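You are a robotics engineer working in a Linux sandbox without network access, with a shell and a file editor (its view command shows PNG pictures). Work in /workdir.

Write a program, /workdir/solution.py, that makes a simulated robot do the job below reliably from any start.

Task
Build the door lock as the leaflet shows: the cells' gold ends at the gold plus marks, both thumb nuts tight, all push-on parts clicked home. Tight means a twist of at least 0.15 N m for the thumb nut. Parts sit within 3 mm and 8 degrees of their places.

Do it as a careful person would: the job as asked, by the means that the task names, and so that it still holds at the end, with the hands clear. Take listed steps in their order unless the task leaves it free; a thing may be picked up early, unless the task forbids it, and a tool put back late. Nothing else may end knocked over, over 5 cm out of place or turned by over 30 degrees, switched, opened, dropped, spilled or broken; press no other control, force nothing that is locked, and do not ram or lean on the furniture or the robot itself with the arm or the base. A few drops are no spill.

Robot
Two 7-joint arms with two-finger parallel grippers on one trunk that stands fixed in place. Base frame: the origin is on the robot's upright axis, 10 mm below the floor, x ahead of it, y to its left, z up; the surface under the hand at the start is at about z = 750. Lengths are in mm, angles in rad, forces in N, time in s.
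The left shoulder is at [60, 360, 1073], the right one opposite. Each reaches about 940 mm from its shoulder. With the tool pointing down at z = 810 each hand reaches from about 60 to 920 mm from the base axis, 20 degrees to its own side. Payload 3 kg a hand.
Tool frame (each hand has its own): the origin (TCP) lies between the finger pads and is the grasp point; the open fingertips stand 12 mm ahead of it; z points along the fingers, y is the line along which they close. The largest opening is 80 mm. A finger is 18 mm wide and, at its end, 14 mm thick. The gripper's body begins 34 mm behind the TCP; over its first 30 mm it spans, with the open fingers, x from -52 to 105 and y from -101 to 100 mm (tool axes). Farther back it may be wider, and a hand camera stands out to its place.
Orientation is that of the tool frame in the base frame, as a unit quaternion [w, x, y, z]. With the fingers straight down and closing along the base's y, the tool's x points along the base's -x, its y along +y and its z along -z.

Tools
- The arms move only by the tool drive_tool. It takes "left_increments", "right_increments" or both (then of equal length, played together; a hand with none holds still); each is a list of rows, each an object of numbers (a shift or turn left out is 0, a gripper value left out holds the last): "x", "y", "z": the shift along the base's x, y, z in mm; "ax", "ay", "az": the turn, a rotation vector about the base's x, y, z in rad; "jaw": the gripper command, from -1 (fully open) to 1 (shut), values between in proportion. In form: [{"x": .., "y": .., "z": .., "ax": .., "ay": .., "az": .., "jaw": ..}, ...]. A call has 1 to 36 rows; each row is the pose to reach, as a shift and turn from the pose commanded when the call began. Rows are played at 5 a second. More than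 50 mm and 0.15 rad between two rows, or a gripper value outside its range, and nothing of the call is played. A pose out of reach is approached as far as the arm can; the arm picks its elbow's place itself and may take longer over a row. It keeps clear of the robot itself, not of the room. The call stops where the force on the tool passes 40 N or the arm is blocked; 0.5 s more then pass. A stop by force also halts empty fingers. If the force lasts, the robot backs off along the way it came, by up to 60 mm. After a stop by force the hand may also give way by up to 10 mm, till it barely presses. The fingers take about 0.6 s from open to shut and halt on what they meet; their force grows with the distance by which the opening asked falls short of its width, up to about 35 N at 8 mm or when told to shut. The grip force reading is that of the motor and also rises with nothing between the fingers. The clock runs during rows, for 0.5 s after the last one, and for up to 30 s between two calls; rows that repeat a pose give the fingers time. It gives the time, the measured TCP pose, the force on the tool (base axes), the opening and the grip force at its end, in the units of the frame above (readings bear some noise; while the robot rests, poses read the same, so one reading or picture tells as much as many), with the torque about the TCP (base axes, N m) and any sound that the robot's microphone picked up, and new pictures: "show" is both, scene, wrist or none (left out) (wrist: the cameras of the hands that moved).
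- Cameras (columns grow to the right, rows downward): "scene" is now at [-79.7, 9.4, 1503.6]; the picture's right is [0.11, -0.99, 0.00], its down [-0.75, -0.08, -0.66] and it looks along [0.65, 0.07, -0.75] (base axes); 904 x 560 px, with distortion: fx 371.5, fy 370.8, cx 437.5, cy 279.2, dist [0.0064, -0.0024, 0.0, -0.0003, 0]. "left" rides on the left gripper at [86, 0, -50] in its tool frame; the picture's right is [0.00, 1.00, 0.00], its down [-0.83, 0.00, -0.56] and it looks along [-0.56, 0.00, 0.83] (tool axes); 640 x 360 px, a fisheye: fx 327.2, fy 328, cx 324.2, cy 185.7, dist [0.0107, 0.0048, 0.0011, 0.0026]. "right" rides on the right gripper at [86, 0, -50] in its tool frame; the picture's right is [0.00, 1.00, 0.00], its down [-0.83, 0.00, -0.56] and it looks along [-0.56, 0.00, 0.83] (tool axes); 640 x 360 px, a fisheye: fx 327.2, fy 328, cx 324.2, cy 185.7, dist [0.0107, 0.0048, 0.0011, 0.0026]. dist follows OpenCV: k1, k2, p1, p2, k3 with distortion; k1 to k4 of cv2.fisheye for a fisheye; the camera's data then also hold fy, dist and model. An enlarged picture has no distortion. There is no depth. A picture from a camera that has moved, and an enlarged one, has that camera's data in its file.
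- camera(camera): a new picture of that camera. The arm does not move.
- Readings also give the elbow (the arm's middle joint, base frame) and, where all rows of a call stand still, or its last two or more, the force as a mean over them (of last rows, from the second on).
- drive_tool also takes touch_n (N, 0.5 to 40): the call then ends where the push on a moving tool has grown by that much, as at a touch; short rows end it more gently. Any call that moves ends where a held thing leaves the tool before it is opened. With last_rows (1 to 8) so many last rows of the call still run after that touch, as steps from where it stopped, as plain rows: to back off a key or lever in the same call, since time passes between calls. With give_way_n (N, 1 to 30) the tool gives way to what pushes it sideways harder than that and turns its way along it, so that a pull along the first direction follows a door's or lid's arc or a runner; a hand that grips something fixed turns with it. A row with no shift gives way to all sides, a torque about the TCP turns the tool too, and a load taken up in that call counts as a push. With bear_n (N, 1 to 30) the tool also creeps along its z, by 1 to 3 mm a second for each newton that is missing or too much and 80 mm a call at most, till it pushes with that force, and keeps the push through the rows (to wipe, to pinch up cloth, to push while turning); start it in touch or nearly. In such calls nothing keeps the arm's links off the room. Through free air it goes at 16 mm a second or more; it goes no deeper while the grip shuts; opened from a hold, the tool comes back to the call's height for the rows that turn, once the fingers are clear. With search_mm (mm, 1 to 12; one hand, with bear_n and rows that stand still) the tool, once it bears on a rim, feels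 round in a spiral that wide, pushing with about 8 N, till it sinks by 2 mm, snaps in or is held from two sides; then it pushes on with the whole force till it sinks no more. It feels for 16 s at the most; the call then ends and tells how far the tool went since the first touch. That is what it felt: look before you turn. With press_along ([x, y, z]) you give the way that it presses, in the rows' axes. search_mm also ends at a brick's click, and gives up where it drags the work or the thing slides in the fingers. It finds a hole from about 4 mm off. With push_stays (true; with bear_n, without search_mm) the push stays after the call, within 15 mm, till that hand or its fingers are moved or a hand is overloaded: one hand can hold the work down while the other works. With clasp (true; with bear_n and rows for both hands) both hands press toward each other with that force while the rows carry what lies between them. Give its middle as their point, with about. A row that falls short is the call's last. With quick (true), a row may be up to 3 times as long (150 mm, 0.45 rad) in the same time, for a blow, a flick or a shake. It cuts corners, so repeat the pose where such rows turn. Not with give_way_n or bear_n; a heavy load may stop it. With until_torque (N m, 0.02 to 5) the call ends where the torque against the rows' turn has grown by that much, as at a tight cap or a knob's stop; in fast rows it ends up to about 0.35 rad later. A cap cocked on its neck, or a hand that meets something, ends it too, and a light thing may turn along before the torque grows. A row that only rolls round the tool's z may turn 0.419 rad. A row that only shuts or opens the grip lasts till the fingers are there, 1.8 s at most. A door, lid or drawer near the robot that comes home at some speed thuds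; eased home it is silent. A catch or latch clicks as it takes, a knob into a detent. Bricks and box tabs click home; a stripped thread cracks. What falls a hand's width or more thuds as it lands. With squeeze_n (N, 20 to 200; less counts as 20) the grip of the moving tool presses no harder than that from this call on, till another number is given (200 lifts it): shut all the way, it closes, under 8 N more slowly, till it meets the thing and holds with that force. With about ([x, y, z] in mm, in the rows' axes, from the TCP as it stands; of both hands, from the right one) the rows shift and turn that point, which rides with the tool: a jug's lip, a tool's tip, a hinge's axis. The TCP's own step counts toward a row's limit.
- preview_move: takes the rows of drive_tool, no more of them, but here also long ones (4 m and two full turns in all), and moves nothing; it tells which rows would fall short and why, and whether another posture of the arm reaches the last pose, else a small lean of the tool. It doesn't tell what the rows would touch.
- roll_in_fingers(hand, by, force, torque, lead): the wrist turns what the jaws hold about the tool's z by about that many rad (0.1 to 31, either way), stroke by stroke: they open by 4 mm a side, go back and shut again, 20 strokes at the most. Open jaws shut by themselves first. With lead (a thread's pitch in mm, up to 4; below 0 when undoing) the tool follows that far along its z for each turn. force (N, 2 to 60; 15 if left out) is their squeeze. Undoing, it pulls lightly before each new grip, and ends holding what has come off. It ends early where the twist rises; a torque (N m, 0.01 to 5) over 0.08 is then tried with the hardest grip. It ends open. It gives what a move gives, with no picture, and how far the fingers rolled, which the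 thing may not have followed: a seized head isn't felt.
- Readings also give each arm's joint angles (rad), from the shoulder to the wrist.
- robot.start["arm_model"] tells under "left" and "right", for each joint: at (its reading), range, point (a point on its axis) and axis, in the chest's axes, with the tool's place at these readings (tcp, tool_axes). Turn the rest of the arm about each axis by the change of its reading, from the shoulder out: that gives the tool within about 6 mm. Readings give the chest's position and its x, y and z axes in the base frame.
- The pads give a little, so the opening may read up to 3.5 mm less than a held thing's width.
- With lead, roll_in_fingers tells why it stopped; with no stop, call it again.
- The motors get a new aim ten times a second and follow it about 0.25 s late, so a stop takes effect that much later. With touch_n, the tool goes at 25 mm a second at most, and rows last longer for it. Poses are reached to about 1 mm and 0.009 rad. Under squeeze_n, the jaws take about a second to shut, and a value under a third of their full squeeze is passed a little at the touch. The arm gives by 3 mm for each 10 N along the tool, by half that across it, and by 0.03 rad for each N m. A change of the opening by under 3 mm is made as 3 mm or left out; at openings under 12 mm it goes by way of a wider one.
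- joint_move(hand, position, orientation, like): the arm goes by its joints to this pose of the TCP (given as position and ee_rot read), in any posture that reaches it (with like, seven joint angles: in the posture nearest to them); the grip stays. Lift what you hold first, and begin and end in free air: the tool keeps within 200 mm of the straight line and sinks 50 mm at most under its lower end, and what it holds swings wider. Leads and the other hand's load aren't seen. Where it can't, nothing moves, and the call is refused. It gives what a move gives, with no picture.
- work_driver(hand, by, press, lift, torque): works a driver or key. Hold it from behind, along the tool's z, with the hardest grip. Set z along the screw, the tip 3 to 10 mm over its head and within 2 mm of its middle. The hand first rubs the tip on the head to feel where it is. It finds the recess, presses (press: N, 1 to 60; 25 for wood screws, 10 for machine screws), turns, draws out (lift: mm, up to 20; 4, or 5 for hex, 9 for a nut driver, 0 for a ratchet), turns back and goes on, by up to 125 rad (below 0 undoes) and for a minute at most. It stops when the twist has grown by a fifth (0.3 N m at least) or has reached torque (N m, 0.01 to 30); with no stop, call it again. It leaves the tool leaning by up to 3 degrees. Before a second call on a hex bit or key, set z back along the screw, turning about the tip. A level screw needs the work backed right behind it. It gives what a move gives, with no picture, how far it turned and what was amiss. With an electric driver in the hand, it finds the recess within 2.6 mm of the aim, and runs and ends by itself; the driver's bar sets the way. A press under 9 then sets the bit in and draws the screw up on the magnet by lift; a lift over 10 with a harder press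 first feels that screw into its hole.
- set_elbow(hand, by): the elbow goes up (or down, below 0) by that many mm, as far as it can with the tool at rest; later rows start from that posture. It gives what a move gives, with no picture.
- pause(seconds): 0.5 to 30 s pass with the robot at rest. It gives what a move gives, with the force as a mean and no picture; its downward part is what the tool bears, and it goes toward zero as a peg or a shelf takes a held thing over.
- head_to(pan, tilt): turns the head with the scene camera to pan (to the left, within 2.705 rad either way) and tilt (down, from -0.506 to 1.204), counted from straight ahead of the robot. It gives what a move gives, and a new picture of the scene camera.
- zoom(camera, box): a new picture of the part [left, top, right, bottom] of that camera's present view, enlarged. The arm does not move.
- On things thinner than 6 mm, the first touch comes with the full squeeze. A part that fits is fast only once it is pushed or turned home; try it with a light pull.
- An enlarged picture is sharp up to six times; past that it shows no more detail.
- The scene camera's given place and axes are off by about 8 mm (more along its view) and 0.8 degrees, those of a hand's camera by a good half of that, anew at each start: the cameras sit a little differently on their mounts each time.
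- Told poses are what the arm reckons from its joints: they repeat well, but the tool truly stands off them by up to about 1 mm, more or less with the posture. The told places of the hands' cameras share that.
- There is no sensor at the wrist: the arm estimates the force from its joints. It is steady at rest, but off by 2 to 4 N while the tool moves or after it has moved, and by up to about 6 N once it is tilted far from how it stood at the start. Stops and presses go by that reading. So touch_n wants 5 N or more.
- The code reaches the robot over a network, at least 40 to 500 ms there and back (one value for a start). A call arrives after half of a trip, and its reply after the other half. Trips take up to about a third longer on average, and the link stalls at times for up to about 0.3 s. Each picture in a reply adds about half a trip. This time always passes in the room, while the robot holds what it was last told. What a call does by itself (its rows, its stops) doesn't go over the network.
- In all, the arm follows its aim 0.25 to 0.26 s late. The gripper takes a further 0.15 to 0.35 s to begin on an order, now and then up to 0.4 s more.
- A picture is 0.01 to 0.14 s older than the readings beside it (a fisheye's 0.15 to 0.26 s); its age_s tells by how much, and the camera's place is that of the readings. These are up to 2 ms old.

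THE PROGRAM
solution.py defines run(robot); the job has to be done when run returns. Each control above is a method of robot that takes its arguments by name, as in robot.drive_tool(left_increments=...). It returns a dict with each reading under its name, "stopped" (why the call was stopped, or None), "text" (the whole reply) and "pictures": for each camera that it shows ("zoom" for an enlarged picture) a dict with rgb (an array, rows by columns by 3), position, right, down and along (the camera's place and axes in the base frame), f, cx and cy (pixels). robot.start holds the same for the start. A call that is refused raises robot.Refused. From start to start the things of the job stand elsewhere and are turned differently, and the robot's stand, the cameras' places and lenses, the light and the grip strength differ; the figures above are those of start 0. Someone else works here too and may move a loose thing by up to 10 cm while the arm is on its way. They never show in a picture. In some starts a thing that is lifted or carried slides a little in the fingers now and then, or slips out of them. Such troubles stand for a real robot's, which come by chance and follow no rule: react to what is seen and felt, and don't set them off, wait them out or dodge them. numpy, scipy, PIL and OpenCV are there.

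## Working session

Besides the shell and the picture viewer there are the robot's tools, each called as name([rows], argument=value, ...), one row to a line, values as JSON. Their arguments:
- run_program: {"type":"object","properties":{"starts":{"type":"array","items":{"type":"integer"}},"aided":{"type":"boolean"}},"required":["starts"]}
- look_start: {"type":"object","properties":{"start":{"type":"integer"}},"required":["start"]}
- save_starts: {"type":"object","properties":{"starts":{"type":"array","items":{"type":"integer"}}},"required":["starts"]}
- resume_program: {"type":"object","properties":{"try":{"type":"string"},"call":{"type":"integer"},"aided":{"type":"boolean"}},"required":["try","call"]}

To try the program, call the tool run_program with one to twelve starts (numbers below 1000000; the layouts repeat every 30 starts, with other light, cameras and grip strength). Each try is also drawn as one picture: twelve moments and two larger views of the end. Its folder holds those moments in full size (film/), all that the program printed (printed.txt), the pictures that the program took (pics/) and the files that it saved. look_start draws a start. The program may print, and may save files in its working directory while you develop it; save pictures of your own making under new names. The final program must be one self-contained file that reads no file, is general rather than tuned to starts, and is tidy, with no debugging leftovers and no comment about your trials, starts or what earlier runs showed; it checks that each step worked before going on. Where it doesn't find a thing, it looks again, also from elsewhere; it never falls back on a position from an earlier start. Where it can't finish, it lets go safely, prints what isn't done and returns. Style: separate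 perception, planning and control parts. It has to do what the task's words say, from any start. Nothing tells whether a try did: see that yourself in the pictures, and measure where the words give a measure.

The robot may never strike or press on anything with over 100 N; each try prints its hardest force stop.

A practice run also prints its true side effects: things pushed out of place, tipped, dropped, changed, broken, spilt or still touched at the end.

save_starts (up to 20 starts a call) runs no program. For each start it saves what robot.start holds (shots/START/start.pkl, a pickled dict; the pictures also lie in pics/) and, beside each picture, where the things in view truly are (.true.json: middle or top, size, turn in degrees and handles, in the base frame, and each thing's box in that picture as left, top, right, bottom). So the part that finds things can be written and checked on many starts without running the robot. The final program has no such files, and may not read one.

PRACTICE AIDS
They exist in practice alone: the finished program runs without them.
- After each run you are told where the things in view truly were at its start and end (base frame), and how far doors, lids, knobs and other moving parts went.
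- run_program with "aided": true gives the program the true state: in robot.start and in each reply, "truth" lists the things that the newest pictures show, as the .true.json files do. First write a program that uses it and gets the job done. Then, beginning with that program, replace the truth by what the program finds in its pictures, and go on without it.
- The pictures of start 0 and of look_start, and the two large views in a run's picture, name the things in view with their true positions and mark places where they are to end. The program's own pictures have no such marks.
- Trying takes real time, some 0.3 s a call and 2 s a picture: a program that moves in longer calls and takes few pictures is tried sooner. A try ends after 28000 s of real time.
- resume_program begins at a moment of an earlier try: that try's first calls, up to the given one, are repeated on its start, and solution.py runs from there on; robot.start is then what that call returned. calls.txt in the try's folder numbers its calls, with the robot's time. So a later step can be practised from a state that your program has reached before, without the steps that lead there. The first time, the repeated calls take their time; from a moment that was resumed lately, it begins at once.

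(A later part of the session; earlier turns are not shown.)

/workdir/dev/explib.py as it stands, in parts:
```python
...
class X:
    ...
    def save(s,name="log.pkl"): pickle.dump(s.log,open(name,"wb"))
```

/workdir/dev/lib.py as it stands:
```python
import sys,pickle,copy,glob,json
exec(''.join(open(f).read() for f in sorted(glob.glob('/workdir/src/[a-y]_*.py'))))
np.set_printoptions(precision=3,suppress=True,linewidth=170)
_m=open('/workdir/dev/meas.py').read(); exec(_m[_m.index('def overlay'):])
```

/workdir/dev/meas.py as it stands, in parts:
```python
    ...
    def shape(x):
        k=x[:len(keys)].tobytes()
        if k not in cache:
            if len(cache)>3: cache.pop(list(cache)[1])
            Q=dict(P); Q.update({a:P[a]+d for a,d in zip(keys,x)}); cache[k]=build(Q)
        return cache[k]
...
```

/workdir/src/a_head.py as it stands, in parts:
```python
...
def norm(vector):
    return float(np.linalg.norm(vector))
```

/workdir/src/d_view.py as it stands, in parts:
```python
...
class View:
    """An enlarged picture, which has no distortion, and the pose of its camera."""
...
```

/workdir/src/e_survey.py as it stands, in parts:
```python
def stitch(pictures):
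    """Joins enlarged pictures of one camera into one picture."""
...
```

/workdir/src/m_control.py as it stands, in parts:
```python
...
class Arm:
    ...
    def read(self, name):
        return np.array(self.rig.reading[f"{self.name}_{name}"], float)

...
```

View /tmp/a.png

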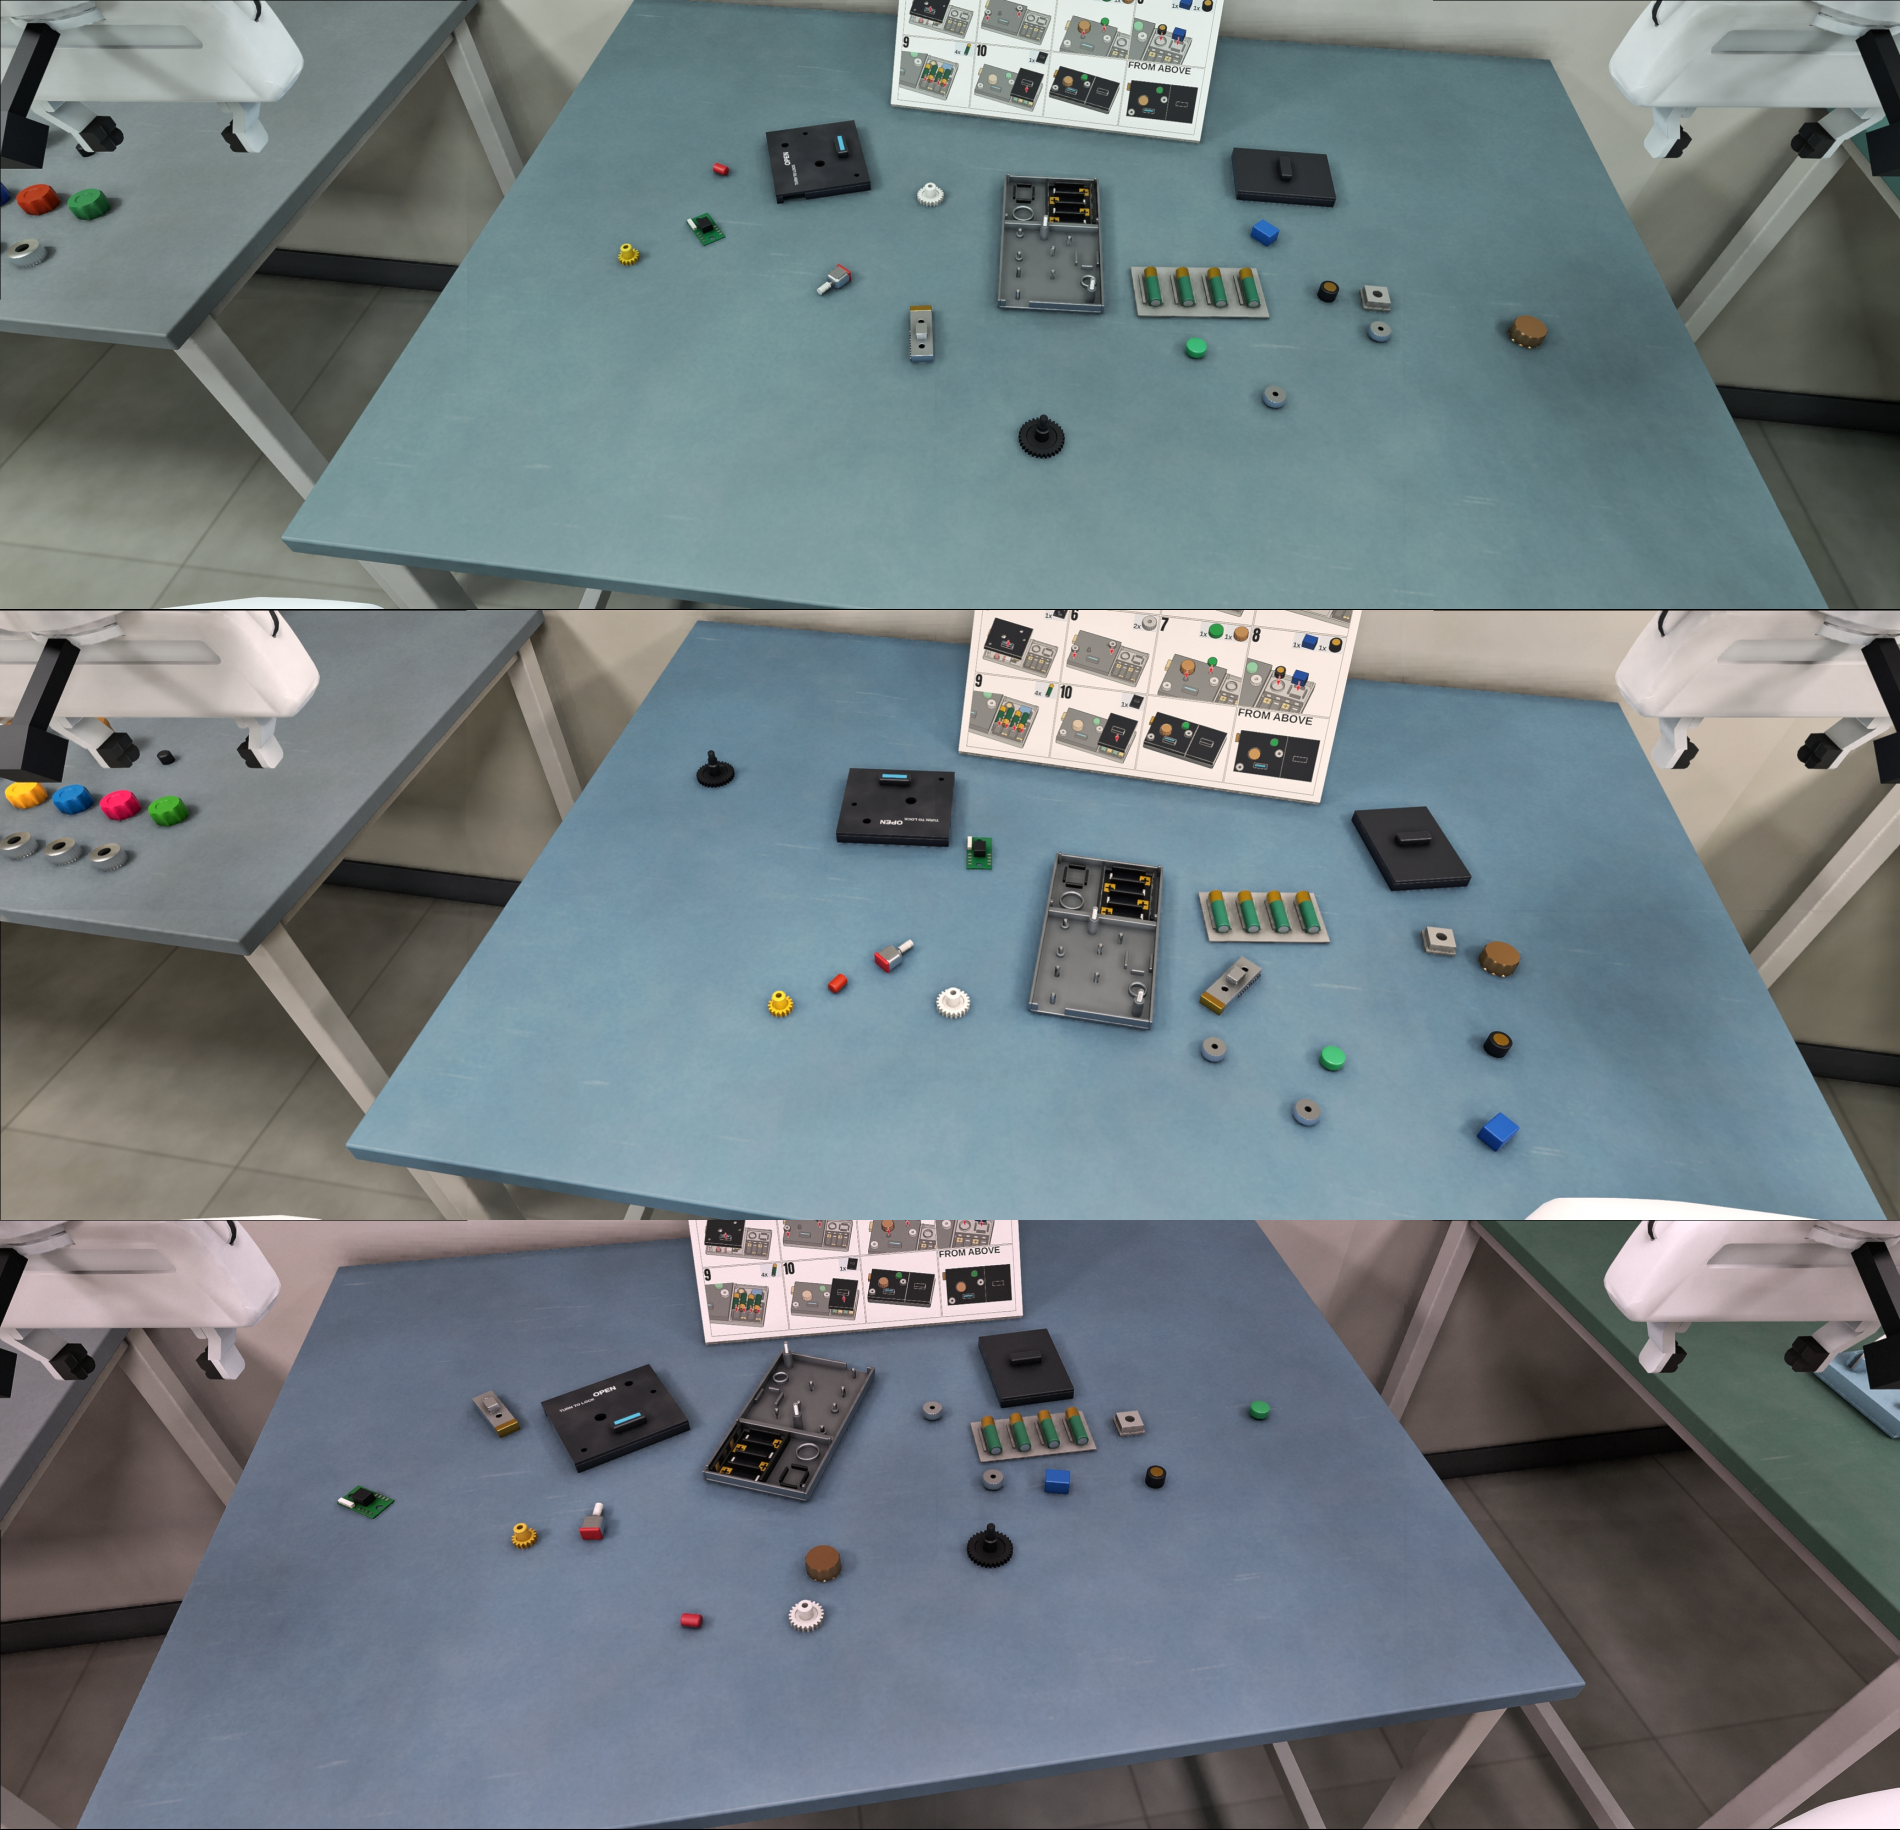

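```bash
cd /workdir && cat > /tmp/v.py <<'E'
exec(open('/workdir/dev/lib.py').read())
import time
def bare_table(view):
    small=cv2.resize(view.rgb,None,fx=.5,fy=.5,interpolation=cv2.INTER_AREA)
    log=np.log(cv2.GaussianBlur(small.astype(np.float32),(0,0),0.7)+12)
    tone=np.dstack([log.mean(axis=2)/0.22,(log[...,2]-log[...,0])/0.10,(log[...,1]-(log[...,0]+log[...,2])/2)/0.05])
    h,w=tone.shape[:2]
    usual=np.median(tone[h//3:h*3//4,w//3:w*2//3].reshape(-1,3),axis=0)
    for limit in (1.5,1.2,1.0,1.0):
        bare=np.linalg.norm(tone-usual,axis=2)<limit
        sums=cv2.resize(np.dstack([tone*bare[...,None],bare]),None,fx=1/8,fy=1/8,interpolation=cv2.INTER_AREA)
        sums=cv2.resize(cv2.GaussianBlur(sums,(0,0),4),(w,h))
        usual=sums[...,:3]/(sums[...,3:]+1e-6)
    return bare,small
ims=[]
for s in range(10):
    D=pickle.load(open(f'/workdir/runs/023_start{s}/data.pkl','rb'))
    v=View(stitch(D['tiles'])); t=time.time(); b,small=bare_table(v); im=small.copy(); im[b]=(255,0,255); ims.append(im); print(time.time()-t,np.median(small[b],axis=0))
save(ims,2,size=990)
E
OMP_NUM_THREADS=1 python /tmp/v.py
```

```text
0.2198798656463623 [122. 136. 144.]
0.18471765518188477 [112. 137. 141.]
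0.17447829246520996 [101. 123. 128.]
0.1608576774597168 [132. 132. 136.]
0.15764331817626953 [120. 149. 165.]
0.15968823432922363 [118. 140. 167.]
0.1618955135345459 [109. 121. 140.]
0.1710066795349121 [132. 140. 169.]
0.1567380428314209 [152. 166. 175.]
0.1640927791595459 [152. 146. 161.]
```

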